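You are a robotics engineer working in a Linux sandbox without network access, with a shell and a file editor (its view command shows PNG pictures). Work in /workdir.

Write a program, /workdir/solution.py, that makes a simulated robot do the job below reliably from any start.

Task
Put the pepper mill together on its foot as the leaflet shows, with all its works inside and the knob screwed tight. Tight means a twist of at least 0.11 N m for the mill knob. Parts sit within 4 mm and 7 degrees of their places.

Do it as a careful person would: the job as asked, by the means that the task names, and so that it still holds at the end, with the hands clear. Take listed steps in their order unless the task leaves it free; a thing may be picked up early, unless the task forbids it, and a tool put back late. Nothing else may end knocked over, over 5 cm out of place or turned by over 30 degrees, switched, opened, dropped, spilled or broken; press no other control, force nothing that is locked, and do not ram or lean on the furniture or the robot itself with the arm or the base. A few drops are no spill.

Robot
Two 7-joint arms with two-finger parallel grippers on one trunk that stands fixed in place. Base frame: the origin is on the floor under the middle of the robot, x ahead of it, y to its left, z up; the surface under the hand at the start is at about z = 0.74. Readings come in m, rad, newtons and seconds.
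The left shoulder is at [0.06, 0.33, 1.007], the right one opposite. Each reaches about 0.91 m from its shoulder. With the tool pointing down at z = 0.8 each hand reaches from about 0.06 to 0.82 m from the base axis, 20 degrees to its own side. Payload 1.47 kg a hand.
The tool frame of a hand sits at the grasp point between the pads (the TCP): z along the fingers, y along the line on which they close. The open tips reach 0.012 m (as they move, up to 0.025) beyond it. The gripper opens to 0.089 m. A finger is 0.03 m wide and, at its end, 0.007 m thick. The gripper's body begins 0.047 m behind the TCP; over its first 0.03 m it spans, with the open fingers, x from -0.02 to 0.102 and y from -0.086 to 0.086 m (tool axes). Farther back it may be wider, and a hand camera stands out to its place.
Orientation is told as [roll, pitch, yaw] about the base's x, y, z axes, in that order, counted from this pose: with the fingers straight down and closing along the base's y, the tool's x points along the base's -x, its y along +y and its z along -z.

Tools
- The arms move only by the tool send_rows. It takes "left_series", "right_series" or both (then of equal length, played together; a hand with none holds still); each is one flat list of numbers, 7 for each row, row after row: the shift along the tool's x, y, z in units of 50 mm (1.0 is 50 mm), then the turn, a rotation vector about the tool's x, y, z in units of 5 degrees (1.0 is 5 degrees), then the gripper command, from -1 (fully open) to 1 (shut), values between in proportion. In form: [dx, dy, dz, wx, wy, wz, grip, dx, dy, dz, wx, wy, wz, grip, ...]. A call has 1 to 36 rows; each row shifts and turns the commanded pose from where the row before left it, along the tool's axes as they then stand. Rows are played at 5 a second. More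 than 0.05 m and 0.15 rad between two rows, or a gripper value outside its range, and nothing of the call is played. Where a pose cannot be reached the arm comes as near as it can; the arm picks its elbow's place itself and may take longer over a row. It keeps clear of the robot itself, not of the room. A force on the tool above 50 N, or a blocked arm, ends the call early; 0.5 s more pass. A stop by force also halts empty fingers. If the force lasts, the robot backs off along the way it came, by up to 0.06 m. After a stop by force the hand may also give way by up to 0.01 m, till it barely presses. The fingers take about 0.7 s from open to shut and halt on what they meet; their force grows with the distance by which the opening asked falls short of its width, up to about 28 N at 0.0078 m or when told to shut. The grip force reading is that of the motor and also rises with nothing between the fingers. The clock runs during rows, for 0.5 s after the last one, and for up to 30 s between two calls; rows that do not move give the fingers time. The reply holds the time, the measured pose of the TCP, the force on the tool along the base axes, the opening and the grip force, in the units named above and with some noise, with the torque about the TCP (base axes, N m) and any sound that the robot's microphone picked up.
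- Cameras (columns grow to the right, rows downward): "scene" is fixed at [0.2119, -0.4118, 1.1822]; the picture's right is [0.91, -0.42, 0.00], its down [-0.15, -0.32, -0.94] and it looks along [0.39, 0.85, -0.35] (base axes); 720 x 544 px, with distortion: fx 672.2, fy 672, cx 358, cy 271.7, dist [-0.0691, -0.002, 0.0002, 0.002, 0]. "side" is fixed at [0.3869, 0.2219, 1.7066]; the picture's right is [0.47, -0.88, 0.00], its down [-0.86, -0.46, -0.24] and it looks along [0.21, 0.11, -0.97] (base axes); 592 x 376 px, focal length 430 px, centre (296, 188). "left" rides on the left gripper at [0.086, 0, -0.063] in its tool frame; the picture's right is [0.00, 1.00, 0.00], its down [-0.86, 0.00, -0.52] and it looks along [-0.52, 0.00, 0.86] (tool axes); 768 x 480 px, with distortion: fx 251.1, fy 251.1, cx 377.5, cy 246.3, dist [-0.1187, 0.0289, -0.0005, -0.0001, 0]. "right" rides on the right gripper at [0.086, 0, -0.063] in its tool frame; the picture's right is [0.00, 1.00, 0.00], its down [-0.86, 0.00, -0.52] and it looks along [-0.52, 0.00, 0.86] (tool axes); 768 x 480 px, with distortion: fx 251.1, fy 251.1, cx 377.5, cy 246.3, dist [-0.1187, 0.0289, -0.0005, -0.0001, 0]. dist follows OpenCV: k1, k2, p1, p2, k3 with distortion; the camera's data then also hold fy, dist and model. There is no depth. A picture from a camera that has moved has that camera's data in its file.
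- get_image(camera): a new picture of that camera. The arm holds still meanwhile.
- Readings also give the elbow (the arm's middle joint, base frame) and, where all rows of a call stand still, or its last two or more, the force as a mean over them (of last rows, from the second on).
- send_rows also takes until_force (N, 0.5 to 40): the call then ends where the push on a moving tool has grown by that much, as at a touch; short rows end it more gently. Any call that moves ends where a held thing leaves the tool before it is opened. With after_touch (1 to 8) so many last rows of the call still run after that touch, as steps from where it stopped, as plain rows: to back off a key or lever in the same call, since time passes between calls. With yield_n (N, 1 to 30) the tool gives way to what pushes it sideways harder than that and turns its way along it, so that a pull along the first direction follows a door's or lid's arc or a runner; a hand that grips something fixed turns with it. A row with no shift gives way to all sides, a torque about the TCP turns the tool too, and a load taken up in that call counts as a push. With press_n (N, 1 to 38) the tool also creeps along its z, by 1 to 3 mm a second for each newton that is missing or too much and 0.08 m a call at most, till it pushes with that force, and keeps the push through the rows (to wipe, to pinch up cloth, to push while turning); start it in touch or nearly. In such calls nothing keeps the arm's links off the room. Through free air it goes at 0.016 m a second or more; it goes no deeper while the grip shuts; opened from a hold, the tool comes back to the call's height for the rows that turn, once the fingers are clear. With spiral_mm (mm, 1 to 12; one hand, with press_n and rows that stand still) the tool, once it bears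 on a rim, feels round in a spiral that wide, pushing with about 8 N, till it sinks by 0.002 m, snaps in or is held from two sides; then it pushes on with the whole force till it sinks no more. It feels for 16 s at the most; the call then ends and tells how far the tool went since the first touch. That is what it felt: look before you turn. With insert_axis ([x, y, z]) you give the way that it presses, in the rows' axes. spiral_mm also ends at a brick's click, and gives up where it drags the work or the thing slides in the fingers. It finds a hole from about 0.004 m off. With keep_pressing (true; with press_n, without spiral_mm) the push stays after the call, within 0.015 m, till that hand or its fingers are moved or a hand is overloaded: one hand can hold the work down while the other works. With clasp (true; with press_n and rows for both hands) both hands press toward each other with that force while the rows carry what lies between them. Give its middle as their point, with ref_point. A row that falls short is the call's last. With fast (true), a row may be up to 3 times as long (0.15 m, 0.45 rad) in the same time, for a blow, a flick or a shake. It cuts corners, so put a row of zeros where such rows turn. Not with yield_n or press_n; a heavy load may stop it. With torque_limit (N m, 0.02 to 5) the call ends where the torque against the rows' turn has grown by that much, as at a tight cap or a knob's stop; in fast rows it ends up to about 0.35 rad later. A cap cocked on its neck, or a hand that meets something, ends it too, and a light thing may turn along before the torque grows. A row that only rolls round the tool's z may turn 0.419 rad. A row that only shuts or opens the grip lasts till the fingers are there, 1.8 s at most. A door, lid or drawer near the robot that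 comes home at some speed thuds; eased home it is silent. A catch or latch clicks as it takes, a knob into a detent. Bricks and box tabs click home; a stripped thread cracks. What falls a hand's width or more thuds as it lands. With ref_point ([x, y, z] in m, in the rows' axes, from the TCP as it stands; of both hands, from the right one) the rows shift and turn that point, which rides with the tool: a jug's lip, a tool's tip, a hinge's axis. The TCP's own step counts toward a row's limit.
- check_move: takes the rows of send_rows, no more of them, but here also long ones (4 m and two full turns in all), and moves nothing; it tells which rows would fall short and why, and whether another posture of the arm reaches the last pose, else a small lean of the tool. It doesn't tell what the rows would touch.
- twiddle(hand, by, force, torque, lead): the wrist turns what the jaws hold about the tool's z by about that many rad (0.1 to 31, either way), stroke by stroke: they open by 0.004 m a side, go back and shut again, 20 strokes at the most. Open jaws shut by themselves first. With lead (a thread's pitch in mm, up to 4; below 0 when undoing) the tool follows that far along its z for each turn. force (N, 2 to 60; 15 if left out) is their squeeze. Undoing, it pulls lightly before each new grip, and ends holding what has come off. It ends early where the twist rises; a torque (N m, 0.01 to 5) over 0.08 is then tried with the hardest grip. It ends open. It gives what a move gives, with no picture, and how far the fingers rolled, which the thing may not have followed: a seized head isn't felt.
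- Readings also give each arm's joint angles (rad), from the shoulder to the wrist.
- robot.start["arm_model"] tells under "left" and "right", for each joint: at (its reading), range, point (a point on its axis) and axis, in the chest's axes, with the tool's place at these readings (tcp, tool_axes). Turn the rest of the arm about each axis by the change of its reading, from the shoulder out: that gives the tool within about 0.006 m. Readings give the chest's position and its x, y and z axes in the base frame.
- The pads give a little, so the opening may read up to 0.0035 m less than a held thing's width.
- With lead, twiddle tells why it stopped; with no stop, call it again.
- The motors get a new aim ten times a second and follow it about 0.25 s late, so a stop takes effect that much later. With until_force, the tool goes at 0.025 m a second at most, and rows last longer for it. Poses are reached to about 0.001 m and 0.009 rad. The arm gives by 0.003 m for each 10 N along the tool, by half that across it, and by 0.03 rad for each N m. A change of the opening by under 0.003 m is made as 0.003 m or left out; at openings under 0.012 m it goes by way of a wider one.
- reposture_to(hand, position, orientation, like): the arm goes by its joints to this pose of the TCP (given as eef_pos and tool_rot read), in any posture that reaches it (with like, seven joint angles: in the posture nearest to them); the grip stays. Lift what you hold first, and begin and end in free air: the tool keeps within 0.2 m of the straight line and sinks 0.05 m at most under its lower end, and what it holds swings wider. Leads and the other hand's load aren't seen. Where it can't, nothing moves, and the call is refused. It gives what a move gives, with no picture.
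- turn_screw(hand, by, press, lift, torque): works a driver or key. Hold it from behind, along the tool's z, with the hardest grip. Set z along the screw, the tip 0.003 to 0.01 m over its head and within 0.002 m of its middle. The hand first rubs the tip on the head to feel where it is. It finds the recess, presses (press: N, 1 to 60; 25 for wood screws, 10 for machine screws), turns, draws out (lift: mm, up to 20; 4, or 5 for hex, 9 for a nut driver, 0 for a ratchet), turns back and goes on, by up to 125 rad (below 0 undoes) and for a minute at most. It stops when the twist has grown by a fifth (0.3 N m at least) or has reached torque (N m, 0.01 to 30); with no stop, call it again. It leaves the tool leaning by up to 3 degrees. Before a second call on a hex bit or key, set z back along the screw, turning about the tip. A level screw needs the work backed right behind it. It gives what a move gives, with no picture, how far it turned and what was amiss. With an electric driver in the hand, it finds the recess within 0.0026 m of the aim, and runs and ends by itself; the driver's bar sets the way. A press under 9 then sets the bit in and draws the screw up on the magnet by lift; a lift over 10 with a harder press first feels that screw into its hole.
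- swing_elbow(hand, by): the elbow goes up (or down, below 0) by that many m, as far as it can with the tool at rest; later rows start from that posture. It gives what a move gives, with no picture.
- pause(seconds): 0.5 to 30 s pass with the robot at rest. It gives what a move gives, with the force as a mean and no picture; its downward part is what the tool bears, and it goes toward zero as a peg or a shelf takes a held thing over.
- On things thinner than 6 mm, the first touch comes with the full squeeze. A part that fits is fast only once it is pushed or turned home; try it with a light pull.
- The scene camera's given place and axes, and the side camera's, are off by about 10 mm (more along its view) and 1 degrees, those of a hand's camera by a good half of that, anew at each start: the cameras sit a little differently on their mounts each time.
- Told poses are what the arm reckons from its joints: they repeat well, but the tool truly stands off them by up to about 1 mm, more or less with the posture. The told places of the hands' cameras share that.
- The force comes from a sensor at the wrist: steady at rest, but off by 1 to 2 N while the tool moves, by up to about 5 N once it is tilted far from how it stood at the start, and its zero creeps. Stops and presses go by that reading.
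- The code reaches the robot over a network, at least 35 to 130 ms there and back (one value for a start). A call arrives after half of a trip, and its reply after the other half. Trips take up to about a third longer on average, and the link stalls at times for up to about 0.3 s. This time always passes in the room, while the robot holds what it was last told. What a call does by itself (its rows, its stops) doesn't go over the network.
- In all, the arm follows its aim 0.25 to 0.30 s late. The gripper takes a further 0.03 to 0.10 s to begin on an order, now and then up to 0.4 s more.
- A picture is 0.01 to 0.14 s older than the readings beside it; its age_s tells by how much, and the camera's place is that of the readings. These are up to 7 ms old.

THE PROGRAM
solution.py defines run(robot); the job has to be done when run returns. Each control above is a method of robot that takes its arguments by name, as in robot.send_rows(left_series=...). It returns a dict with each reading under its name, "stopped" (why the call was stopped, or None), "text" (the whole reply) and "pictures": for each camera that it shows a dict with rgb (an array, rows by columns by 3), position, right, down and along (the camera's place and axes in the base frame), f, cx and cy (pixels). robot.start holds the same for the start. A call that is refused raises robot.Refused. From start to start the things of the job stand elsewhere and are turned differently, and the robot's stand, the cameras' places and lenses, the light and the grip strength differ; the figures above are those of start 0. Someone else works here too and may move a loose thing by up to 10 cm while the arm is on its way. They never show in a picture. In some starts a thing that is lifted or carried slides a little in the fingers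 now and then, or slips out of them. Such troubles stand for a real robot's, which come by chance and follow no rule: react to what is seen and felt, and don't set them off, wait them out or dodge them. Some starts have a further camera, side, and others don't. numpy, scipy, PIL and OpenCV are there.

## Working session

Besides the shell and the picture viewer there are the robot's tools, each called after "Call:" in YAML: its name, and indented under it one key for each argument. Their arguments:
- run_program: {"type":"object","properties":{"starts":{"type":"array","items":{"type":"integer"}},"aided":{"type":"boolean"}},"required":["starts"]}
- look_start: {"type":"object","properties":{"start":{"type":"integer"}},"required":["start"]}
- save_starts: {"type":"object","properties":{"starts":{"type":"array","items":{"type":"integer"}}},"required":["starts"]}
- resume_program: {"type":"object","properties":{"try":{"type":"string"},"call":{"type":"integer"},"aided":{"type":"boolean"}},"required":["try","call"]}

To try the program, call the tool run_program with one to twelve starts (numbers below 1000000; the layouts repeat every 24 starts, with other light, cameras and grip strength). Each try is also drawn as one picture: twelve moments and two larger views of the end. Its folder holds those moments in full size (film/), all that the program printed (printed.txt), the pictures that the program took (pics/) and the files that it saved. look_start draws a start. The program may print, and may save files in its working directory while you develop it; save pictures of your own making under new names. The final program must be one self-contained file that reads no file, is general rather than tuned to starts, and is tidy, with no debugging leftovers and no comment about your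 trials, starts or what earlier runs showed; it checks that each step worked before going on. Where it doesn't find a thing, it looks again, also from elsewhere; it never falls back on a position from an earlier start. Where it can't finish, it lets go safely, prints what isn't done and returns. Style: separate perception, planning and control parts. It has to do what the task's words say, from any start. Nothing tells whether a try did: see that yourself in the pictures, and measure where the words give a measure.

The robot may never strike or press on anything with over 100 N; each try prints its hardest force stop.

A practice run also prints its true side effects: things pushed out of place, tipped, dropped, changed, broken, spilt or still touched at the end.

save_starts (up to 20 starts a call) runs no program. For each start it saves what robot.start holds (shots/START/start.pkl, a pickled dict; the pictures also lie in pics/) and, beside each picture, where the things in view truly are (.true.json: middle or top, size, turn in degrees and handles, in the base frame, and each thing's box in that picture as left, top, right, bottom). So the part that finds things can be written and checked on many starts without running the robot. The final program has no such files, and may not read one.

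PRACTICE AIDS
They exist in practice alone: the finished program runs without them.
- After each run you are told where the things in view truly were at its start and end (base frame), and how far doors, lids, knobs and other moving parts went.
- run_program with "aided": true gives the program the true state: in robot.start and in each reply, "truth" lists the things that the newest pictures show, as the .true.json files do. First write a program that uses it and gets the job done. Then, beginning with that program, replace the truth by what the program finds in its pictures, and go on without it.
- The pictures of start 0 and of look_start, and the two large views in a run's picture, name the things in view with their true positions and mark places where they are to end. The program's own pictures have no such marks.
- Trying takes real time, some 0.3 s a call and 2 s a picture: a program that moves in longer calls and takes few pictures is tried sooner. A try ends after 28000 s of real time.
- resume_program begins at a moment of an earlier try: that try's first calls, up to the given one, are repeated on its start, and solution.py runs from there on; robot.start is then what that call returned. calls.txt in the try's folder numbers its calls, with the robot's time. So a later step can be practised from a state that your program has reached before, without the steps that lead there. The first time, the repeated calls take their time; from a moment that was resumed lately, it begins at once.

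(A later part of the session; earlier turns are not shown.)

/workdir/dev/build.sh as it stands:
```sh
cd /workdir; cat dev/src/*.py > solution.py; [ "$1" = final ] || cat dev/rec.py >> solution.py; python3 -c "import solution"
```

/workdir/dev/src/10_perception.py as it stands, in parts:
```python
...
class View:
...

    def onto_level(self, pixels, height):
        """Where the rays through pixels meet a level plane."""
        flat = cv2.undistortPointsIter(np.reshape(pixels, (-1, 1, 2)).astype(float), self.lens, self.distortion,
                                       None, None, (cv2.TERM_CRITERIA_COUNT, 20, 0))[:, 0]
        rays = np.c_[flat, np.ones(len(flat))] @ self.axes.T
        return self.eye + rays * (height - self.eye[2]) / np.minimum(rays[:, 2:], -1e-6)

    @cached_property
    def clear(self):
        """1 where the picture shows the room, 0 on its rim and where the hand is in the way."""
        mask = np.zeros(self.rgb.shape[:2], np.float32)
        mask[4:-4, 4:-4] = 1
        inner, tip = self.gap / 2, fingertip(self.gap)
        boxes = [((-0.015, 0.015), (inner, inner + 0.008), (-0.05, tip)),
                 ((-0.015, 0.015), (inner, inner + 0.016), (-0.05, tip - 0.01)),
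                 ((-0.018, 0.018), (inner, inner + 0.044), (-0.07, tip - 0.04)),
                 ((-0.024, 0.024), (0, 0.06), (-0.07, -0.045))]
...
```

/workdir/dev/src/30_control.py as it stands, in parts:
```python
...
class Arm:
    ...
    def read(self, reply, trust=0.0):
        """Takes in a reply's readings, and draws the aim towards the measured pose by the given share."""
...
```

```bash
cd /workdir && sed -n 860,1320p solution.py
```

```text
        return points, directions, spin @ self.tcp + shift, spin @ self.tool

    def towards(self, joints, poses):
        """The least change of the joints that brings the tool to poses nearby, and how far it misses them."""
        wanted = tool_axes(poses)
        for _ in range(3):
            points, directions, tcp, axes = self.chain(joints)
            error = np.c_[poses[:, :3] - tcp, 0.15 * np.cross(axes, wanted, axis=1).sum(2)]
            slopes = np.concatenate([np.cross(directions, tcp[:, None] - points), 0.3 * directions], 2)
            pull = np.linalg.solve(slopes.transpose(0, 2, 1) @ slopes + 2e-4 * np.eye(6), error[..., None])
            joints = np.clip(joints + (slopes @ pull)[..., 0], *self.limits.T)
        return joints, np.linalg.norm(error, axis=1)

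    def follow(self, joints, paths):
        """For each pose of each path: the joints, how far they are from any limit, and spheres that cover the arm."""
        joints, track, misses = np.broadcast_to(joints, (len(paths), 7)), [], []
        for poses in paths.transpose(1, 0, 2):
            joints, miss = self.towards(joints, poses)
            track.append(joints)
            misses.append(miss)
        track, misses = np.stack(track, 1), np.stack(misses, 1)
        to_limit = np.minimum(track - self.limits[:, 0], self.limits[:, 1] - track).min(2) - 0.05
        ease = np.min([to_limit, track[..., 3] - 0.55, np.abs(track[..., 5]) - 0.25, 1 - misses / 0.002], 0)
        points, directions, _, _ = self.chain(track.reshape(-1, 7))
        elbow, wrist, forearm, across = points[:, 3], points[:, 5], directions[:, 4], self.mirror * directions[:, 5]
        forearm = forearm * np.sign((forearm * (wrist - elbow)).sum(1, keepdims=True))
        covers = [(elbow, 0.095), (points[:, 6], 0.05), ((wrist + points[:, 6]) / 2, 0.055)]
        covers += [(wrist - back * forearm + side * across, radius) for back, side, radius in FOREARM]
        spheres = np.stack([np.c_[centre, np.full(len(centre), radius)] for centre, radius in covers], 1)
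        return track, ease, spheres.reshape(*paths.shape[:2], -1, 4)

    def within_reach(self, poses):
        """Poses drawn level towards the shoulder where the wrist would be too far from it."""
        wrist = poses[:, :3] - 0.247 * tool_axes(poses)[:, :, 2] - self.shoulder
        far, most = np.hypot(*wrist[:, :2].T), np.sqrt(np.maximum(0.7 ** 2 - wrist[:, 2] ** 2, 0))
        return poses - np.c_[wrist[:, :2] * np.maximum(1 - most / far, 0)[:, None], np.zeros((len(poses), 3))]

    def bearing(self, point):
        """The yaw from the shoulder to a point."""
        return np.arctan2(*(point - self.shoulder)[1::-1])

    def yaws(self, point):
        """The yaws that the wrist allows over a point."""
        return self.bearing(point) - np.arange(5, 360, 10) * DEG


def hand_spheres(gap, held=None):
    """Spheres (x, y, z, radius) in the tool's frame that cover the hand, and those of its fingers and load."""
    hand = [(0, y, -70, 24) for y in (-28, 0, 28)] + [(0, y, z, 38) for y in (-14, 14) for z in (-110, -140)]
    hand += [(0, 0, z, 48) for z in (-180, -220, -255, -285)]
    hand += [(-36, 0, -99, 26), (50, 0, -110, 9), (68, 0, -99, 9)]
    hand += [(92, y, -81, 18) for y in (-8, 8)]
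    inner, tip, fingers = gap / 2 / MM, fingertip(gap) / MM, []
    for side in (-1, 1):
        hand += [(0, side * (inner + 22), -62, 20), (0, side * (inner + 10), -38, 17)]
        fingers += [(x, side * (inner + 3.5), tip - 4, 4.5) for x in (-11, -4, 4, 11)]
        fingers += [(x, side * (inner + 6), tip - z, 7) for x in (-9, 0, 9) for z in (15, 27, 39)]
    fingers = np.array(fingers) * MM
    if held:
        points = held.shape.surface[0][::12] @ held.axes.T + held.base
        fingers = np.vstack([fingers, np.c_[points, np.full(len(points), 3 * MM)]])
    return np.array(hand) * MM, fingers


def carried(spheres, poses):
    """Spheres of the tool's frame in the room, for each pose."""
    centres = spheres[:, :3] @ np.swapaxes(tool_axes(poses), -1, -2) + poses[..., None, :3]
    return np.concatenate([centres, np.broadcast_to(spheres[:, 3:], (*centres.shape[:-1], 1))], -1)


def posts(body):
    """Upright cylinders (radius, height), standing on the bench, that cover a body."""
    if not body.upright:
        return [(body.spread, body.highest - body.lowest)]
    corners = body.shape.start[body.shape.start[:, 0] > 0]
    sizes = np.digitize(corners[:, 0], (4 * MM, 18 * MM), right=True)
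    return [corners[sizes == size].max(0) for size in np.unique(sizes)]


class Room:
    """The distance to the nearest thing on the bench, for every place over it."""

    def __init__(self, bench, top, heights, earlier=None):
        if earlier:  # a thing is no higher than it was seen to be at most before
            heights = np.where(earlier.heights > 0, np.minimum(earlier.heights, heights), heights)
        self.bench, self.top, self.heights = bench, top, heights
        self.cells, self.levels = bench_grid(CELL), np.arange(0, 0.45, CELL)
        self.fixed = ndimage.distance_transform_edt(self.levels >= heights[..., None]).astype(np.float32) * CELL
        self.before_edge = np.maximum(ndimage.distance_transform_edt(~top & (heights == 0)) - 0.5, 0) * CELL

    def field(self, bodies):
        """The distances with these bodies on the bench as well."""
        distance = self.fixed.copy()
        for body in bodies:
            level = np.linalg.norm((self.cells - body.middle)[..., :2], axis=2)
            near = level < 0.16
            for radius, height in posts(body):
                distance[near] = np.minimum(distance[near], np.hypot(np.maximum(level[near] - radius, 0)[:, None],
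                                                                     np.maximum(self.levels - height, 0)))
        return distance

    def gaps(self, field, spheres):
        index = (spheres[..., :3] - self.cells[0, 0] - self.bench * UP) / CELL
        return ndimage.map_coordinates(field, np.moveaxis(index, -1, 0), order=1, mode='nearest') - spheres[..., 3]

    def clearance(self, field, spheres, fingers=None):
        """The least gap to any thing; all but the fingers also keep off the bench itself."""
        index = np.moveaxis(spheres[..., :2] - self.cells[0, 0, :2], -1, 0) / CELL
        before_edge = ndimage.map_coordinates(self.before_edge, index, order=1, mode='nearest')
        to_bench = np.hypot(before_edge, np.maximum(spheres[..., 2] - self.bench, 0)) - spheres[..., 3]
        least = np.minimum(self.gaps(field, spheres), to_bench + np.clip(to_bench, 0, 0.01)).min(-1)
        return least if fingers is None else np.minimum(least, self.gaps(field, fingers).min(-1))

    def spots(self, bodies, to_things, to_edge):
        """Places on the bench at least so far from all things and from its edge, and how much room each has."""
        space = self.field(bodies)[..., 0]
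        free = (space >= to_things) & (ndimage.distance_transform_edt(self.top) * CELL >= to_edge)
        free[:, 1::2] = False
        return self.cells[free] + self.bench * UP, space[free]


def dense(waypoints, step=0.02):
    """Poses along straight lines, close enough together to be played as rows."""
    poses = [waypoints[0][None]]
    for start, goal in zip(waypoints, waypoints[1:]):
        way = goal - start
        count = int(np.ceil(max(np.linalg.norm(way[:3]), 0.2 * np.hypot(*way[3:])) / step - 1e-9))
        poses.append(np.linspace(start, goal, max(count, 1) + 1)[1:])
    return np.vstack(poses)


def padded(paths):
    """Paths as one array, the shorter ones staying at their last pose."""
    length = max(map(len, paths))
    return np.array([np.vstack([path, np.tile(path[-1], (length - len(path), 1))]) for path in paths])


@dataclass
class Goal:
    """Poses to pass at the end of a route, close to the work, and what it costs to choose them."""
    poses: list
    cost: float = 0.0
    detail: object = None  # what the goal is about: the body to take or the spot to set it on


@dataclass
class Plan:
    """A chosen goal and the poses that lead to its first one."""
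    goal: Goal
    route: np.ndarray
    cost: float


class Planner:
    """Chooses among goals, and finds a way there on which arm, hand and load touch nothing."""

    def __init__(self, kinematics, room):
        self.kinematics, self.room = kinematics, room

    def routes(self, start, end):
        """Straight, then over the bench at several heights, and last round a corner."""
        yield dense([start, end])
        for height, detour in ((0.07, False), (0.13, False), (0.24, False), (0.24, True)):
            up, over = (np.r_[pose[:2], max(pose[2], self.room.bench + height), pose[3:]] for pose in (start, end))
            near, far = sorted((up, over), key=lambda pose: pose[0])
            corner = np.r_[near[0], far[1], (up + over)[2:] / 2]
            route = dense([start, up, corner, over, end] if detour else [start, up, over, end])
            route = np.vstack([route[:1], self.kinematics.within_reach(route[1:-1]), route[-1:]])
            yield route if np.abs(np.diff(route, axis=0)).max(initial=0) < 0.1 else dense(route)

    def open_goals(self, goals, field, hand, fingers):
        """The goals at which the hand alone is clear and not far out of reach."""
        if not goals:
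            return []
        poses = padded([dense(goal.poses) for goal in goals])
        clearance = self.room.clearance(field, carried(hand, poses), carried(fingers, poses)).min(1)
        flat = poses.reshape(-1, 5)
        excess = np.abs(self.kinematics.within_reach(flat) - flat).reshape(len(goals), -1).max(1)
        return [goal for goal, free in zip(goals, (clearance > LEAST_CLEARANCE) & (excess < 0.03)) if free]

    def rate(self, joints, goals, routes, near_field, far_field, hand, fingers):
        """The cost of each goal with its route; inf where something is touched or a joint runs out.

        A hand that starts close to a thing or to a limit is given a few steps to get away from it.
        """
        approach, close = padded(routes), padded([dense(goal.poses) for goal in goals])
        paths, split = np.concatenate([approach, close], 1), approach.shape[1]
        _, ease, arm = self.kinematics.follow(joints, paths)
        spheres, tips = np.concatenate([arm, carried(hand, paths)], 2), carried(fingers, paths)
        on_way = self.room.clearance(far_field, spheres[:, :split], tips[:, :split])
        at_work = self.room.clearance(near_field, spheres[:, split:], tips[:, split:]).min(1)
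        leaving = np.maximum(1 - np.arange(paths.shape[1]) / 4, 0)
        on_way = (on_way + np.maximum(0.02 - on_way[:, :1], 0) * leaving[:split]).min(1)
        ease = (ease + np.maximum(0.1 - ease[:, :1], 0) * leaving).min(1)
        elbow_low = np.maximum(self.kinematics.shoulder[2] + 0.15 - arm[:, -1, 0, 2], 0)
        costs = (np.maximum(1 - on_way / 0.03, 0) ** 2 * 4 + np.maximum(1 - at_work / 0.025, 0) ** 2 * 4
                 + np.maximum(1 - ease / 0.3, 0) ** 2 * 3 + elbow_low * 5
                 + [goal.cost + 0.01 * len(route) for goal, route in zip(goals, routes)])
        return np.where((np.minimum(on_way, at_work) > LEAST_CLEARANCE) & (ease > 0), costs, np.inf)

    def plan(self, pose, joints, goals, bodies, work, gap, held=None):
        """The best plan from a pose and its joint angles, or None.

        The route keeps clear of the bodies and of the work; the goal's own poses only of the bodies.
        """
        near_field, far_field = self.room.field(bodies), self.room.field([*bodies, *work])
        hand, fingers = hand_spheres(gap, held)
        options = [(goal, route) for goal in self.open_goals(goals, near_field, hand, fingers)
                   for route in self.routes(pose, goal.poses[0])]
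        plans = []
        for first in range(0, len(options), 200):
            goals, routes = zip(*options[first:first + 200])
            costs = self.rate(joints, goals, routes, near_field, far_field, hand, fingers)
            plans += [Plan(goal, route[1:], cost) for goal, route, cost in zip(goals, routes, costs) if cost < np.inf]
        return min(plans, key=lambda plan: plan.cost, default=None)


def viewing_goals(kinematics, body):
    """For each of four sides of a body, poses from which the camera sees it from close by."""
    top = np.r_[body.middle[:2], body.highest]
    stances = list(itertools.product((0.05, 0.09, 0.17), (0, SLANT, -SLANT)))
    return [[Goal([np.r_[top + rise * UP, lean, yaw]], abs(index - 4) / 4 + 12 * rise + abs(lean))
             for index, yaw in enumerate(yaws) for rise, lean in stances]
            for yaws in np.split(kinematics.yaws(top), 4)]


def grasp_pose(part, body, lean, yaw):
    """The pose at which the fingers' lowest corner stands on the axis of an upright part.

    A fallen part is taken as near to their other corner as may be, since that one is the lowest when it is stood up.
    """
    point, inward = body.base + part.grip_height * body.axis, FINGER_HALF_WIDTH / (2 if part is FOOT else 1)
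    depth = fingertip(part.grip_width)
    if not body.upright:
        point, overlap = body.base + (part.girth or part.shape.height / 2) * body.axis, 0.15 * part.grip_width / 2
        room = point[2] - body.lowest - 1.5 * MM - overlap * np.cos(lean)
        inward, depth = FINGER_HALF_WIDTH - np.clip(room / max(abs(np.sin(lean)), 0.01), 0, 22 * MM), depth - overlap
    if body.lying:
        yaw += wrapped(2 * (np.arctan2(body.axis[1], body.axis[0]) - yaw)) / 2
    return pose_placing(np.array([np.sign(lean) * inward, 0, depth]), point, lean, yaw)


def grasp_goal(part, body, lean, yaw, cost):
    """A grasp, reached from a pose at which the fingers are over the part."""
    grasp = grasp_pose(part, body, lean, yaw)
    fingers = body.base[2] + part.grip_height if body.upright else max(body.base[2], body.lowest)
    return Goal([shifted(grasp, up=body.highest + 0.045 - fingers), grasp], cost, body)


def grasp_goals(kinematics, part, body, leans):
    """Grasps of an upright part, the first leans preferred."""
    return [grasp_goal(part, body, lean, yaw, 0.4 * rank)
            for (rank, lean), yaw in itertools.product(enumerate(leans), kinematics.yaws(body.middle))]


def righting_goals(kinematics, part, body):
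    """Grasps of a fallen part, the better the more upright and the more gently the hand can then set it down."""
    goals, yaws = [], kinematics.yaws(body.middle)
    if body.lying:
        yaws = yaws[0] - (yaws[0] - np.arctan2(body.axis[1], body.axis[0]) + np.array([0, np.pi])) % (2 * np.pi)
    for sign, lean, yaw in itertools.product((1, -1) if part.reversible else (1,), RIGHTING_LEANS, yaws):
        either = Body(body.shape, body.middle, sign * body.axis)
        grasp = grasp_pose(part, either, lean, yaw)
        held = either.in_tool(grasp[:3], tool_axes(grasp))
        cost = min(roughness(held, part.grip_width, setting_lean) for setting_lean in setting_leans(held))
        goals.append(grasp_goal(part, either, lean, yaw, cost + strain(lean)))
    return goals


def strain(lean):
    """The cost of a lean that brings the hand's body close to the bench."""
    return (lean / (70 * DEG)) ** 4


def setting_leans(held):
    """The leans at which to set a held body down: the one that stands it upright, or the nearest that may do."""
    return np.unique(np.clip(upright_lean(held), *SETTING_SPANS.T))


def depths(held, gap, lean):
    """How far a held body and how far the opened hand reach down under the TCP."""
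    axes, (hand, _) = tool_axes(np.array([0, 0, 0, lean, 0])), hand_spheres(gap + JAW_ROOM)
    fingers = FINGER_HALF_WIDTH * abs(np.sin(lean)) + (fingertip(gap + JAW_ROOM) + MM) * np.cos(lean)
    return -held.carried(np.zeros(3), axes).lowest, max(fingers, (hand[:, 3] - hand[:, :3] @ axes[2]).max() + 4 * MM)


def roughness(held, gap, lean):
    """The cost of letting go of a body at a lean: it may drop, be tilted, or if squat even tip back."""
    (body, hand), tilt = depths(held, gap, lean), abs(upright_lean(held) - lean)
    tipping = max(tilt - 50 * DEG, 0) * (held.shape.height < 1.5 * held.shape.radius)
    return tilt / (8 * DEG) + tipping / (2 * DEG) + max(hand - body, 0) / (4 * MM) + strain(lean)


def upright_lean(held):
    """The lean of the hand at which a held body is upright."""
    return np.arctan2(-held.axis[0], -held.axis[2])


def upright_pose(held, base, yaw):
    """The pose at which a held body stands upright with its underside at a place."""
    return pose_placing(held.base, base, upright_lean(held), yaw)


def threading_goals(kinematics, part, held, foot_base):
    """Ways to bring a held part over the shaft, down to its seat, and the hand away again."""
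    goals = []
    for yaw in kinematics.yaws(foot_base):
        over = upright_pose(held, foot_base + (SHAFT_TOP + 0.025) * UP, yaw)
        seated = upright_pose(held, foot_base + part.seat * UP, yaw)
        goals.append(Goal([shifted(over, back=0.025 * np.sin(over[3])), over, seated, withdrawn(seated)]))
    return goals


def withdrawn(pose):
    """Where the open hand goes from a part that it has set on the shaft."""
    return shifted(pose, up=0.07) if abs(pose[3]) < 15 * DEG else shifted(pose, up=0.02, back=0.06)


def setting_down_goals(kinematics, held, gap, spots):
    """Poses at which a held body, as upright as may be, or else the hand touches the bench at one of the spots."""
    goals = []
    for (rank, spot), lean in itertools.product(enumerate(spots), setting_leans(held)):
        height, cost = spot[2] + max(depths(held, gap, lean)), 0.05 * rank + roughness(held, gap, lean)
        for yaw in kinematics.yaws(spot)[1::3]:
            pose = np.r_[pose_placing(held.middle, spot, lean, yaw)[:2], height, lean, yaw]
            goals.append(Goal([shifted(pose, up=0.03), pose, shifted(pose, up=0.06)], cost, spot))
    return goals


def holding_goals(kinematics, foot_base):
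    """Poses in which the other hand takes the foot from the side, its body over the bench, its camera off the head."""
    goals = []
    for yaw in kinematics.bearing(foot_base) - np.pi + np.arange(25, 86, 6) * DEG:
        hold = shifted(np.r_[foot_base, -68 * DEG, yaw], up=29 * MM, back=-13 * MM)
        goals.append(Goal([shifted(hold, back=-0.08, up=0.04), shifted(hold, back=-0.05, up=0.01), hold]))
    return goals


def crowds(body, sites):
    """Whether a body stands too near to each of the sites for the mill to be built there."""
    return np.linalg.norm((sites - body.middle)[..., :2], axis=-1) < body.spread + 0.05


def holding_room(holder, site):
    """About how many ways the other hand has to take the foot at a site with room to spare."""
    poses = np.array([goal.poses for goal in holding_goals(holder.kinematics, site)])
    clearance = holder.room.clearance(holder.room.fixed, carried(hand_spheres(WIDEST_GAP)[0], poses)).min(1)
    return (np.clip(clearance / 0.02, 0, 1) ** 2).sum()


def grasping_room(worker, pose, joints, part, body, others, sites):
    """About how many ways to take a part are left if the mill stands at each of the sites."""
    room, kinematics = worker.room, worker.kinematics
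    field, (hand, fingers) = room.field(others), hand_spheres(part.grip_width + JAW_ROOM)
    goals = worker.open_goals(grasp_goals(kinematics, part, body, {*part.leans, SLANT}), field, hand, fingers)
    if not goals:
        return np.zeros(len(sites))
    paths = padded([np.vstack([kinematics.within_reach(dense([pose, goal.poses[0]])), goal.poses]) for goal in goals])
    _, ease, arm = kinematics.follow(joints, paths)
    spheres = np.concatenate([arm[:, -1], carried(hand, paths[:, -1])], 1)
    spheres = spheres[(ease[:, -1] > 0.05) & (room.clearance(field, spheres) > LEAST_CLEARANCE)]
    beside = np.linalg.norm(spheres[None, :, :, :2] - sites[:, None, None, :2], axis=3) - FOOT.shape.radius
    above = spheres[..., 2] - room.bench - SHAFT_TOP
    gaps = np.hypot(np.maximum(beside, 0), np.maximum(above, 0)) - spheres[..., 3]
    return np.clip(gaps.min(2) / 0.03, 0, 1).sum(1)


def mill_sites(worker, holder, pose, joints, foot, loose):
    """The best places for the mill: both hands reach it, it is in the way of no grasp, and little has to be moved."""
    sites, _ = worker.room.spots([], 0.05, 0.052)
    if foot.upright:
        sites = np.vstack([foot.base, sites])
    from_worker, from_holder = (np.hypot(*(sites - arm.kinematics.shoulder)[:, :2].T) for arm in (worker, holder))
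    sites = sites[(np.abs(from_worker - 0.53) < 0.11) & (np.abs(from_holder - 0.65) < 0.12)]
    way = np.linalg.norm(sites - foot.base, axis=1)
    cost = 0.5 * (way > 0) + way + [12 / (0.1 + holding_room(holder, site)) ** 2 for site in sites]
    for index, (part, body) in enumerate(loose.items()):
        ways = grasping_room(worker, pose, joints, part, body, list(loose.values())[index + 1:], sites)
        blocking = 4 / (1 + ways) ** 2
        cost += np.where(crowds(body, sites) & (way > 0), 1.2, blocking - blocking.min(initial=4))
    return sites[np.argsort(cost)[:6]]


def knob_goals(kinematics, part, held, foot_base):
    """Like threading, at the yaws from which the wrist has room for the knob's first turn."""
    goals = []
    for yaw in kinematics.yaws(foot_base)[:5]:
        over, on = (upright_pose(held, foot_base + (SHAFT_TOP + rise) * UP, yaw) for rise in (0.025, 0))
        goals.append(Goal([over, on, upright_pose(held, foot_base + SHAFT_TOP * UP, yaw - FIRST_TURN)]))
    return goals


def tightening_goals(kinematics, foot_base):
    """Grasps of the knob that has just been started, at the yaws that leave the wrist room both ways."""
    knob = on_mill(KNOB.shape, foot_base, SHAFT_TOP - 1.5 * MM)
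    return grasp_goals(kinematics, KNOB, knob, KNOB.leans)[10:26]


def resting_places(planner, part, bodies, old):
    """Roomy places, away from an old one, from which a part can be taken the way it is needed."""
    spots, space = planner.room.spots([*bodies, old], part.shape.radius + 0.025, part.shape.radius + 0.03)
    reach, way = (np.hypot(*(spots - point)[:, :2].T) for point in (planner.kinematics.shoulder, old.middle))
    score = np.minimum(space, 0.09) - np.maximum(np.abs(reach - 0.54) - 0.08, 0) - 0.1 * way - (way < 0.08)
    field, (hand, fingers), chosen = planner.room.field(bodies), hand_spheres(part.grip_width + JAW_ROOM), []
    for spot in spots[np.argsort(-score)[:400]]:
        if len(chosen) < 5 and all(np.linalg.norm(spot - other) > 0.03 for other in chosen):
            goals = grasp_goals(planner.kinematics, part, standing(part.shape, spot, spot[2]), part.leans)
            if len(planner.open_goals(goals, field, hand, fingers)) >= 6:
                chosen.append(spot)
    return chosen

# ======================================================================================
# Control
# ======================================================================================

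class Arm:
    """One arm with its gripper and its camera.

    Its places are counted as its camera counts them, so that it meets what it has seen. Rows go on
    from the pose last commanded, the aim, which the measured pose follows to within a millimetre.
    """

    def __init__(self, robot, side):
        self.robot, self.side, self.kinematics = robot, side, Kinematics(robot.start, side)
        self.pose, self.offset = np.zeros(5), np.zeros(3)
        self.read(robot.start, trust=1)
        self.command = 1 - 2 * min(self.gap, WIDEST_GAP) / WIDEST_GAP

    def read(self, reply, trust=0.0):
        """Takes in a reply's readings, and draws the aim towards the measured pose by the given share."""
        def reading(name):
            return np.array(reply[f'{self.side}_{name}'], float)

        self.joints, self.gap = reading('joint angles'), float(reading('finger_gap'))
        self.force = reading('mean force' if f'{self.side}_mean force' in reply else 'contact_force')
        self.torque = reading('wrist_torque')
        self.axes = Rotation.from_euler('xyz', reading('tool_rot')).as_matrix() @ TOOL_DOWN
        yaw = np.arctan2(-self.axes[0, 1], self.axes[1, 1])
        lean = np.arctan2(self.axes[:, 2] @ heading(yaw), -self.axes[2, 2])
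        self.pose = np.r_[reading('eef_pos') + self.offset, lean, self.pose[4] + wrapped(yaw - self.pose[4])]
        if trust == 1:
            self.aim, self.aim_axes = self.pose.copy(), self.axes
        else:
            self.aim = self.aim + trust * (self.pose - self.aim)
            self.aim_axes = turn(trust * Rotation.from_matrix(self.axes @ self.aim_axes.T).as_rotvec()) @ self.aim_axes

    def play(self, poses, **options):
        """One call with a row for each pose; returns why it stopped early, if it did."""
        poses = np.vstack([self.aim, poses, poses[-1], poses[-1]])
        axes = np.concatenate([self.aim_axes[None], tool_axes(poses[1:])])
        steps = np.einsum('nji,nj->ni', axes[:-1], np.diff(poses[:, :3], axis=0))
        turns = Rotation.from_matrix(axes[:-1].transpose(0, 2, 1) @ axes[1:]).as_rotvec()
        rows = np.c_[steps / 0.05, turns / (5 * DEG), np.full(len(steps), self.command)]
        reply = self.robot.send_rows(**{f'{self.side}_series': rows.ravel().tolist()}, **options)
        stop = reply['stopped'] or next((line for line in reply['text'].splitlines()
                                         if 'out of reach' in line or 'leant on' in line), None)
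        self.pose[4] = (poses[0, 4] + poses[-1, 4]) / 2
        self.aim, self.aim_axes = poses[-1], axes[-1]
        self.read(reply, trust=1 if stop or 'press_n' in options else 0.25)
        if stop and 'left the tool' in stop:
            raise Trouble(f'what the {self.side} hand held has slipped out of it')
```

```bash
cd /workdir && sed -n 1320,1790p solution.py
```

```text
            raise Trouble(f'what the {self.side} hand held has slipped out of it')
        if stop and np.ptp(poses[:, [0, 1, 3, 4]], axis=0).max() < 2 * MM:
            # A move straight up or down keeps its line, although the arm gives a little.
            self.aim, self.aim_axes = np.r_[poses[-1, :2], self.pose[2], poses[-1, 3:]], axes[-1]
        return stop

    def follow(self, poses, **options):
        """Plays poses in as many calls as they need; returns why it stopped early, if it did."""
        for first in range(0, len(poses), 34):
            stop = self.play(poses[first:first + 34], **options)
            if stop:
                return stop
        return None

    def travel(self, poses):
        """Follows poses through free air."""
        stop = self.follow(poses)
        if stop:
            raise Trouble(f'the {self.side} hand did not get where it should: {stop}')

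    def move(self, *waypoints, step=0.02):
        self.travel(dense([self.aim, *waypoints], step)[1:])

    def feel(self, goal, force, step):
        """Goes straight towards a pose until it meets something; tells whether it did."""
        stop = self.follow(dense([self.aim, goal], step)[1:], until_force=force)
        if stop and 'as much as was asked' not in stop:
            raise Trouble(f'the {self.side} hand was stopped: {stop}')
        return bool(stop)

    def press(self, poses):
        """Follows poses while pressing lightly downwards."""
        self.play(poses, press_n=2.5, insert_axis=(-UP @ self.aim_axes).tolist())

    def stir(self):
        """Rubs what the hand holds in a small spiral on what it bears on, so that it drops in where it fits."""
        share = np.sqrt(np.arange(1, 32) / 31)
        spiral = np.vstack([share[:, None] * heading(5 * np.pi * share), [(-0.6, 0, 0), (-0.3, 0, 0), (0, 0, 0)]])
        self.press([shifted(self.aim, 3.2 * MM * point) for point in spiral])

    def open_to(self, gap):
        self.command = float(np.clip(1 - 2 * gap / WIDEST_GAP, -1, 1))
        self.read(self.robot.send_rows(**{f'{self.side}_series': [0.0] * 6 + [self.command]}))

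    def holds(self, width):
        """Whether the jaws are shut on something of about that width."""
        return self.command == 1 and 0.8 * width - MM < self.gap < 1.15 * width + 2 * MM

    def reposture(self, pose, joints):
        """Goes to a pose in the posture nearest to the given joint angles."""
        orientation = Rotation.from_matrix(tool_axes(pose) @ TOOL_DOWN).as_euler('xyz')
        try:
            reply = self.robot.reposture_to(hand=self.side, position=(pose[:3] - self.offset).tolist(),
                                            orientation=orientation.tolist(), like=list(joints))
        except self.robot.Refused:
            self.move(pose)
            return
        self.pose[4] = pose[4]
        self.read(reply, trust=1)
        if reply['stopped']:
            raise Trouble(f'the {self.side} arm did not change its posture: {reply["stopped"]}')

    def twiddle(self, angle, torque):
        """Screws on what is between the jaws; returns whether it met the torque, and how far it turned."""
        reply = self.robot.twiddle(hand=self.side, by=angle, lead=THREAD_PITCH / MM, force=15, torque=torque)
        self.pose[4] += reply[f'{self.side}_joint angles'][6] - self.joints[6]
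        self.read(reply, trust=1)
        self.command = 1 - 2 * self.gap / WIDEST_GAP
        return 'torque asked for' in (reply['stopped'] or ''), abs(reply['fingers rolled'])

    def look(self, setting):
        """Takes a picture, and counts the hand's place from where the camera says it is."""
        picture = self.robot.get_image(camera=self.side)['pictures'][self.side]
        change = np.r_[picture['position'] - self.axes @ CAMERA_PLACE - self.pose[:3], 0, 0]
        self.offset, self.pose, self.aim = self.offset + change[:3], self.pose + change, self.aim + change
        return View(picture, setting, self.pose[:3].copy(), self.axes, self.gap)


# ======================================================================================
# The job
# ======================================================================================

# Where each hand waits, with the joint angles of a posture that leaves the arm room on all sides.
HAND_HOME = np.array([0.45, 0.45, 1.06, 0, -30 * DEG]), (-0.3, -0.25, 0, 2.05, 0, 1.35, 2.3)
HELPER_HOME = np.array([0.36, -0.56, 1.05, 0, -75 * DEG]), (-0.65, -0.35, 0, 2.15, 0, 1.35, -2.5)
# Poses from which the camera sees the whole bench, and further ones for when something does not show well.
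SURVEY = np.array([(0.64, 0.48, 1, 0, -30), (0.62, 0.42, 1, 25, -90), (0.63, 0.05, 1, 0, -70),
                   (0.62, 0.05, 1, -20, -160), (0.63, 0.28, 1, -20, -180), (0.61, 0.50, 1, -20, -200),
                   (0.62, 0.18, 1, 15, -270)]) * [1, 1, 1, DEG, DEG]
SURVEYS = (SURVEY, SURVEY[::-1] + [0.05, 0.1, 0, 0, 15 * DEG], SURVEY + [-0.06, -0.1, 0, 0, -20 * DEG])
TRIES_PER_PART = 7


class Job:
    """The steps of the job. Each checks its outcome and raises Trouble if that is not as it should be."""

    def __init__(self, robot):
        self.hand, self.helper = Arm(robot, 'left'), Arm(robot, 'right')
        self.scene, self.room = Scene(), None
        self.part, self.load = None, None  # what the hand holds, and its body in the tool's frame
        self.mishaps = []  # poses of the hand at which a step went wrong
        self.helper_way = []  # how the right hand has come to the foot

    # ---- Looking and getting about ----

    def look(self):
        return self.hand.look(self.scene.setting)

    def held(self):
        """The held part's body in the room."""
        return self.load.carried(self.hand.pose[:3], self.hand.axes)

    def planner(self, arm):
        return Planner(arm.kinematics, self.room)

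    def plan(self, goals, work=(), gap=None, without=()):
        """The left hand's best plan for one of the goals; those that went wrong before cost more."""
        for goal, pose in itertools.product(goals, self.mishaps):
            goal.cost += (np.abs(goal.poses[0] - pose) < [0.04, 0.04, 1, 10 * DEG, 25 * DEG]).all()
        return self.planner(self.hand).plan(
            self.hand.aim, self.hand.joints, goals, self.scene.others(*work, *without),
            [self.scene.bodies[part] for part in work], gap or self.hand.gap, self.load)

    def lift(self):
        """Raises the hand a little; at the mill, until it and its load are off the shaft."""
        hand, way = self.hand, 0.03
        lowest = self.held().lowest if self.part else hand.pose[2] - 0.03
        if FOOT in self.scene.bodies and np.hypot(*(hand.pose[:2] - self.scene.foot_base[:2])) < 0.04:
            way = max(way, self.scene.foot_base[2] + SHAFT_TOP + 0.015 - lowest)
        hand.move(shifted(hand.aim, up=way), step=0.01)

    def fly(self, pose):
        """Goes to a pose over everything on the bench, or as near to it as the arm reaches."""
        hand = self.hand
        if self.part:
            pose = shifted(pose, up=max(np.linalg.norm(self.load.base) + self.load.shape.radius - 0.06, 0))
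        corners = [np.r_[hand.aim[:2], pose[2], hand.aim[3:]]] if hand.aim[2] < pose[2] - 0.03 else []
        hand.move(*self.hand.kinematics.within_reach(dense([hand.aim, *corners, pose], step=0.025)[1:]), step=0.03)

    def look_around(self, pose):
        self.fly(pose)
        view = self.look()
        if self.part:
            view.disregard(self.held())
        return view

    def inspect(self, part):
        """Looks at a part from close by and from all sides, to tell how it lies."""
        views = []
        for goals in viewing_goals(self.hand.kinematics, self.scene.bodies[part])[::-1]:
            plan = self.plan(goals)
            if plan:
                self.hand.travel(plan.route)
                views.append(self.look())
        if views:
            self.scene.settle(part, views)

    def survey(self):
        """Finds all parts and what else stands on the bench, looking from more places while one is in doubt."""
        scene, views = self.scene, []
        for poses in SURVEYS:
            views += [self.look_around(pose) for pose in poses]
            if scene.find_all(views, self.part) and scene.next_part:
                break
        if FOOT not in (*scene.bodies, self.part):
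            raise Trouble('the foot is not to be found')
        self.room = Room(scene.setting.bench, *bench_relief(views, scene.others()), earlier=self.room)
        if not self.part and scene.next_part in scene.bodies and scene.on_shaft(scene.next_part):
            self.inspect(scene.next_part)

    def start_afresh(self):
        """Brings both hands from wherever they are to their places over the bench."""
        hand = self.hand
        if hand.command == 1:
            hand.open_to(0)
            if not (self.part and hand.holds(self.part.grip_width)):
                self.let_go()
        self.release_foot()
        if hand.pose[2] < SURVEY[0, 2]:
            self.lift()
            self.fly(np.r_[hand.aim[:2], HAND_HOME[0][2], hand.aim[3:]])
        self.helper.reposture(*HELPER_HOME)
        hand.reposture(*HAND_HOME)

    # ---- Taking and setting down ----

    def grasp_plan(self, part, leans, without=()):
        body = self.scene.bodies[part]
        goals = (grasp_goals(self.hand.kinematics, part, body, leans) if body.upright
                 else righting_goals(self.hand.kinematics, part, body))
        return self.plan(goals, [part], part.grip_width + JAW_ROOM, without)

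    def take(self, part, plan):
        """Grasps and lifts a part, measuring it twice more on the way down."""
        hand, scene, (over, grasp) = self.hand, self.scene, plan.goal.poses
        scene.bodies[part] = plan.goal.detail
        hand.open_to(part.grip_width + JAW_ROOM)
        hand.travel(plan.route)
        views = [self.look()]
        grasp = grasp_pose(part, scene.locate(part, views), *grasp[3:])
        scene.unsure.add(part)
        hand.move(np.r_[grasp[:2], over[2], grasp[3:]])
        if hand.feel(shifted(grasp, up=0.01), force=8, step=5 * MM):
            raise Trouble(f'the hand met something on its way down to the {part.name}')
        body = scene.locate(part, [*views, self.look()])
        if hand.feel(grasp_pose(part, body, *grasp[3:]), force=8, step=3 * MM):
            hand.move(shifted(hand.aim, up=1.5 * MM))
        hand.open_to(0)
        if not hand.holds(part.grip_width):
            raise Trouble(f'what is between the fingers is not as wide as the {part.name}')
        self.part, self.load = part, scene.pick_up(part, self.look())
        self.lift()

    def let_go(self):
        self.hand.open_to(self.hand.gap + JAW_ROOM)
        self.part, self.load = None, None

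    def set_down(self, spots):
        """Stands the held part on one of the spots, feeling for the bench."""
        hand, part = self.hand, self.part
        plan = self.plan(setting_down_goals(self.hand.kinematics, self.load, hand.gap, spots))
        if not plan:
            raise Trouble(f'there is no place to put the {part.name} down')
        hand.travel(plan.route)
        _, down, away = plan.goal.poses
        if not hand.feel(shifted(down, up=8 * MM), force=4, step=5 * MM):
            hand.feel(shifted(down, up=-4 * MM), force=3, step=MM)
        self.scene.bodies[part] = standing(part.shape, plan.goal.detail, self.scene.setting.bench)
        self.let_go()
        hand.move(away)

    def set_aside(self, away_from):
        self.set_down(resting_places(self.planner(self.hand), self.part, self.scene.others(), away_from))

    def fetch(self, part):
        """Takes a part the way it is needed, first standing it up or making room if that is not possible."""
        for _ in range(6):
            if part not in self.scene.bodies:
                raise Trouble(f'the {part.name} is not to be found')
            if part in self.scene.unsure and not self.scene.on_shaft(part):
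                self.inspect(part)
            plan = self.scene.bodies[part].upright and self.grasp_plan(part, part.leans)
            if plan:
                self.take(part, plan)
                return
            self.make_way(part, self.scene.bodies[part])
        raise Trouble(f'the hand cannot get at the {part.name}')

    def movers(self, part):
        """The parts to move so as to get at one: itself, a neighbour that is in the way alone, or one of several."""
        bodies = self.scene.bodies
        if part is not FOOT or not bodies[part].upright:
            yield part
        near = sorted((other for other in bodies if other not in (part, FOOT)),
                      key=lambda other: np.linalg.norm(bodies[other].middle - bodies[part].middle))[:5]
        if self.grasp_plan(part, ANY_LEAN, without=near):
            yield from (other for other in near if self.grasp_plan(part, ANY_LEAN, without=[other]))
            yield from near

    def make_way(self, part, old):
        """Stands a part, or failing that one of its neighbours, away from where the old body is."""
        for mover in self.movers(part):
            plan = self.grasp_plan(mover, ANY_LEAN)
            if plan:
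                self.take(mover, plan)
                self.set_aside(old)
                if not plan.goal.detail.upright:
                    self.survey()
                return
        raise Trouble(f'the hand cannot get at the {part.name}')

    def site_mill(self):
        """Stands the bare foot where both hands can work at it, first clearing that place if need be."""
        hand, scene = self.hand, self.scene
        for _ in PARTS:
            foot, loose = scene.bodies[FOOT], {part: scene.bodies[part] for part in PARTS[1:] if part in scene.bodies}
            sites = mill_sites(self.planner(hand), self.planner(self.helper), hand.aim, hand.joints, foot, loose)
            if not len(sites) or np.array_equal(sites[0], foot.base):
                return
            crowding = [part for part, body in loose.items() if crowds(body, sites[0])]
            if not crowding:
                self.fetch(FOOT)
                self.set_down([site for site in sites if not any(crowds(body, site) for body in scene.others())])
                return
            self.make_way(crowding[0], on_mill(FOOT.shape, sites[0]))

    # ---- Putting parts on the shaft ----

    def underside(self):
        """How high the held part's underside is over the foot's."""
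        return self.held().base[2] - self.scene.foot_base[2]

    def look_past_load(self):
        """Measures the mill, and how the held part sits in the fingers."""
        view = self.look()
        self.scene.locate(FOOT, [view], [self.held()])
        self.load = self.scene.locate_held(view, self.load)

    def bring_over_shaft(self, goals):
        """Centres the held part over the shaft by sight, and returns the hand's yaw."""
        plan = self.plan(goals(self.hand.kinematics, self.part, self.load, self.scene.foot_base), [FOOT])
        if not plan:
            raise Trouble(f'the {self.part.name} cannot be brought over the shaft')
        self.hand.travel(plan.route)
        self.look_past_load()
        yaw = plan.goal.poses[0][4]
        self.hand.move(upright_pose(self.load, self.scene.foot_base + (SHAFT_TOP + 0.02) * UP, yaw))
        return yaw

    def sink(self, goal):
        """Lowers the held part until it bears on something, slowly wherever it may."""
        hand, top = self.hand, max([35 * MM] + [part.seat + part.shape.height for part in self.scene.fitted])
        for height, step in ((SHAFT_TOP - 14 * MM, 0.6 * MM), (top + 7 * MM, 3 * MM), (goal, 0.6 * MM)):
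            way = self.underside() - max(height, goal)
            if way > MM and hand.feel(shifted(hand.aim, up=-way), force=2.5 if step < MM else 5, step=step):
                return

    def lower_to_seat(self, yaw):
        """Threads the held part down the shaft; where it catches, stirs it and tries a little to the side."""
        hand, part, height = self.hand, self.part, SHAFT_TOP + 7 * MM
        for offset in PROBES:
            hand.move(upright_pose(self.load, self.scene.foot_base + offset + height * UP, yaw), step=5 * MM)
            for _ in range(4):
                self.sink(part.seat - 6 * MM)
                height = self.underside()
                if height > part.seat + 3.5 * MM:
                    hand.stir()
                if not part.seat + 3.5 * MM < self.underside() < height - 2 * MM:
                    break
            self.look_past_load()
            if np.hypot(*(self.held().base - self.scene.foot_base)[:2]) > 7 * MM:
                raise Trouble(f'the {part.name} is not on the shaft')
            if self.underside() < part.seat + part.slack:
                return
            height = self.underside() + 3 * MM
            hand.move(shifted(hand.aim, up=3 * MM))
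        raise Trouble(f'the {part.name} does not go down to its seat')

    def start_knob(self, yaw):
        """Sets the knob on the shaft and gives it a first turn, until the mill's weight hangs on it."""
        hand = self.hand
        for offset in PROBES[[0, 1, 3, 5]]:
            hand.move(upright_pose(self.load, self.scene.foot_base + offset + (SHAFT_TOP + 7 * MM) * UP, yaw))
            unloaded = hand.force[2]
            hand.feel(shifted(hand.aim, up=-0.014), force=3, step=MM)
            base = self.load.carried(hand.aim[:3], hand.aim_axes).base
            for angles in np.split(np.linspace(yaw, yaw - FIRST_TURN, 41)[1:], 4):
                hand.press([np.r_[upright_pose(self.load, base, angle)[:2], hand.aim[2:4], angle] for angle in angles])
                if self.held().base[2] < base[2] - 4 * MM:
                    raise Trouble('the knob has slid off the shaft')
            hand.move(shifted(hand.aim, up=3 * MM), step=MM)
            if hand.force[2] < unloaded - 1.5:
                hand.move(shifted(hand.aim, up=-2.5 * MM), step=MM)
                return
            hand.move(shifted(hand.aim, up=4 * MM))
            self.look_past_load()
        raise Trouble('the knob does not take the thread')

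    def fit(self, part):
        """Puts a part on the mill and sees that it stays there."""
        self.fetch(part)
        if part is KNOB:
            self.start_knob(self.bring_over_shaft(knob_goals))
        else:
            self.lower_to_seat(self.bring_over_shaft(threading_goals))
        self.let_go()
        self.hand.move(withdrawn(self.hand.aim))
        self.scene.confirm_seat(part, self.look())

    # ---- Tightening ----

    def hold_foot(self):
        """Takes the foot with the right hand, so that the mill does not turn with its knob."""
        helper, goals = self.helper, holding_goals(self.helper.kinematics, self.scene.foot_base)
        plan = self.planner(helper).plan(
            helper.aim, helper.joints, goals, self.scene.others(FOOT), [self.scene.bodies[FOOT]], WIDEST_GAP)
        if not plan:
            raise Trouble('the right hand cannot reach the foot')
        self.helper_way = [helper.aim, *plan.route, *dense(plan.goal.poses, step=0.01)[1:]]
        helper.open_to(WIDEST_GAP)
        helper.travel(plan.route)
        for pose in plan.goal.poses[1:]:
            if helper.feel(pose, force=6, step=5 * MM):
                raise Trouble('the right hand met something on its way to the foot')
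        helper.open_to(0)
        if not helper.holds(2 * FOOT.shape.radius):
            raise Trouble('the right hand has missed the foot')

    def release_foot(self):
        """Takes the right hand back the way it came."""
        helper, way, self.helper_way = self.helper, self.helper_way, []
        if way:
            helper.open_to(WIDEST_GAP)
            helper.move(*way[np.linalg.norm(np.array(way) - helper.aim, axis=1).argmin()::-1], step=0.03)

    def screw_home(self):
        """Turns the knob until it has withstood the aimed twist twice, the second time hardly turning."""
        was_tight = False
        for _ in range(7):
            tight, rolled = self.hand.twiddle(31, AIMED_TWIST)
            if tight and was_tight and rolled < 1.5:
                return
            was_tight = tight
        raise Trouble('the knob does not get tight')

    def tighten_knob(self):
        hand, scene, planned = self.hand, self.scene, self.scene.foot_base
        plan = self.plan(tightening_goals(self.hand.kinematics, planned), [FOOT], KNOB.grip_width + JAW_ROOM)
        if not plan:
            raise Trouble('the hand cannot get at the knob')
        hand.open_to(KNOB.grip_width + JAW_ROOM)
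        hand.travel(plan.route)
        scene.locate(FOOT, [self.look()])
        self.hold_foot()
        scene.locate(FOOT, [self.look()])
        over, grasp = (shifted(pose, scene.foot_base - planned) for pose in plan.goal.poses)
        hand.move(over)
        if hand.feel(grasp, force=6, step=5 * MM):
            raise Trouble('the hand met something on its way down to the knob')
        self.screw_home()
        hand.open_to(KNOB.grip_width + JAW_ROOM)
        hand.move(withdrawn(hand.aim))
        self.release_foot()
        scene.confirm_knob(self.look())

    # ---- The whole ----

    def work(self):
        """Does all that is still to do, from whatever state the hands and the bench are in."""
        self.start_afresh()
        self.survey()
        if self.part:
            self.set_aside(self.held())
            self.survey()
        if not self.scene.fitted:
            self.site_mill()
        for part in PARTS[1 + len(self.scene.fitted):]:
            self.fit(part)
        self.tighten_knob()

    def give_up(self):
        """Lowers what the hand holds onto whatever is under it, and takes both hands away."""
        hand = self.hand
        if self.part:
            down = shifted(hand.aim, up=self.scene.setting.bench - self.held().lowest)
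            hand.follow(dense([hand.aim, down], 5 * MM)[1:], until_force=4)
            self.let_go()
        self.start_afresh()


def run(robot):
    """Does the job; after each setback, looks at everything anew and goes on from there."""
    job, tries = Job(robot), Counter()
    while tries[len(job.scene.fitted)] < TRIES_PER_PART:
        try:
            job.work()
            return
        except (Trouble, robot.Refused) as trouble:
            print(f'Setback: {trouble}.')
            tries[len(job.scene.fitted)] += 1
            job.mishaps.append(job.hand.aim)
    with suppress(Trouble, robot.Refused):
        job.give_up()
    left = [f'the {part.name} is not fitted' for part in PARTS[1 + len(job.scene.fitted):]]
    print('Not done: ' + ', '.join([*left, 'the knob is not tight']) + '.')
```

```bash
cd /workdir && cat dev/build.sh && python - <<'E'
import glob
for f in sorted(glob.glob('dev/src/*.py')):
    s=open(f).read()
    print(f, repr(s[:30]), repr(s[-30:]))
E
```

```text
cd /workdir; cat dev/src/*.py > solution.py; [ "$1" = final ] || cat dev/rec.py >> solution.py; python3 -c "import solution"
dev/src/00_head.py '"""Puts a pepper mill together' 'idden]\n        return hidden\n\n'
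dev/src/05_parts.py '\n# ===========================' 'ght + shape.height / 2) * UP)\n'
dev/src/10_perception.py '\n# ===========================' 'age.grey_opening(heights, 2)\n\n'
dev/src/15_scene.py '\n\nclass Scene:\n    """Where th' "b is not down on the spacer')\n"
dev/src/20_planning.py '\n# ===========================' 'ppend(spot)\n    return chosen\n'
dev/src/30_control.py '\n# ===========================' '.copy(), self.axes, self.gap)\n'
dev/src/40_job.py '\n\n# ==========================' "e knob is not tight']) + '.')\n"
```

```bash
cd /workdir && cp solution.py /tmp/before_ws.py && cat > dev/build.sh <<'E'
cd /workdir
python3 - <<'P'
import glob
open('solution.py', 'w').write('\n\n\n'.join(open(f).read().strip('\n') for f in sorted(glob.glob('dev/src/*.py'))) + '\n')
P
[ "$1" = final ] || cat dev/rec.py >> solution.py; python3 -c "import solution"
E
sh dev/build.sh final && diff /tmp/before_ws.py solution.py; python3 - <<'E'
import ast, re
src=open('/workdir/solution.py').read()
assert ast.dump(ast.parse(src))==ast.dump(ast.parse(open('/tmp/before_ws.py').read()))
t=ast.parse(src)
names=[]
for n in ast.walk(t):
    if isinstance(n,(ast.FunctionDef,ast.ClassDef)): names.append(n.name)
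    if isinstance(n,(ast.Import,ast.ImportFrom)): names+= [a.asname or a.name for a in n.names]
for n in t.body:
    if isinstance(n,ast.Assign):
        for tg in n.targets:
            names+=[x.id for x in ast.walk(tg) if isinstance(x,ast.Name)]
print('used once:',[n for n in set(names) if len(re.findall(r'\b'+re.escape(n)+r'\b',src))<2])
print('max col',max(map(len,src.splitlines())))
# undefined names
import builtins, symtable
top=set(names)|set(dir(builtins))
def walk(s):
    for sym in s.get_symbols():
        if sym.is_global() and sym.is_referenced() and sym.get_name() not in top: print('undefined',sym.get_name(),s.get_name())
    for c in s.get_children(): walk(c)
walk(symtable.symtable(src,'s','exec'))
E
md5sum solution.py; cp solution.py /tmp/sol_final.py
```

```text
286a287
> 
702d702
< 
820a821
> 
1269a1271
> 
used once: ['onto_level']
max col 120
9cf3521deb374a3b591bd14cab541c4e  solution.py
```

```bash
cd /workdir && python3 - <<'E'
p='dev/src/10_perception.py'
s=open(p).read()
a=s.index('    def onto_level'); b=s.index('    @cached_property\n    def clear')
open(p,'w').write(s[:a]+s[b:])
E
sh dev/build.sh final && diff /tmp/sol_final.py solution.py; cp solution.py /tmp/sol_final.py; md5sum solution.py
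```

```text
342,348d341
<     def onto_level(self, pixels, height):
<         """Where the rays through pixels meet a level plane."""
<         flat = cv2.undistortPointsIter(np.reshape(pixels, (-1, 1, 2)).astype(float), self.lens, self.distortion,
<                                        None, None, (cv2.TERM_CRITERIA_COUNT, 20, 0))[:, 0]
<         rays = np.c_[flat, np.ones(len(flat))] @ self.axes.T
<         return self.eye + rays * (height - self.eye[2]) / np.minimum(rays[:, 2:], -1e-6)
< 
19d2a0cf3a074f0085418d157ca82707  solution.py
```

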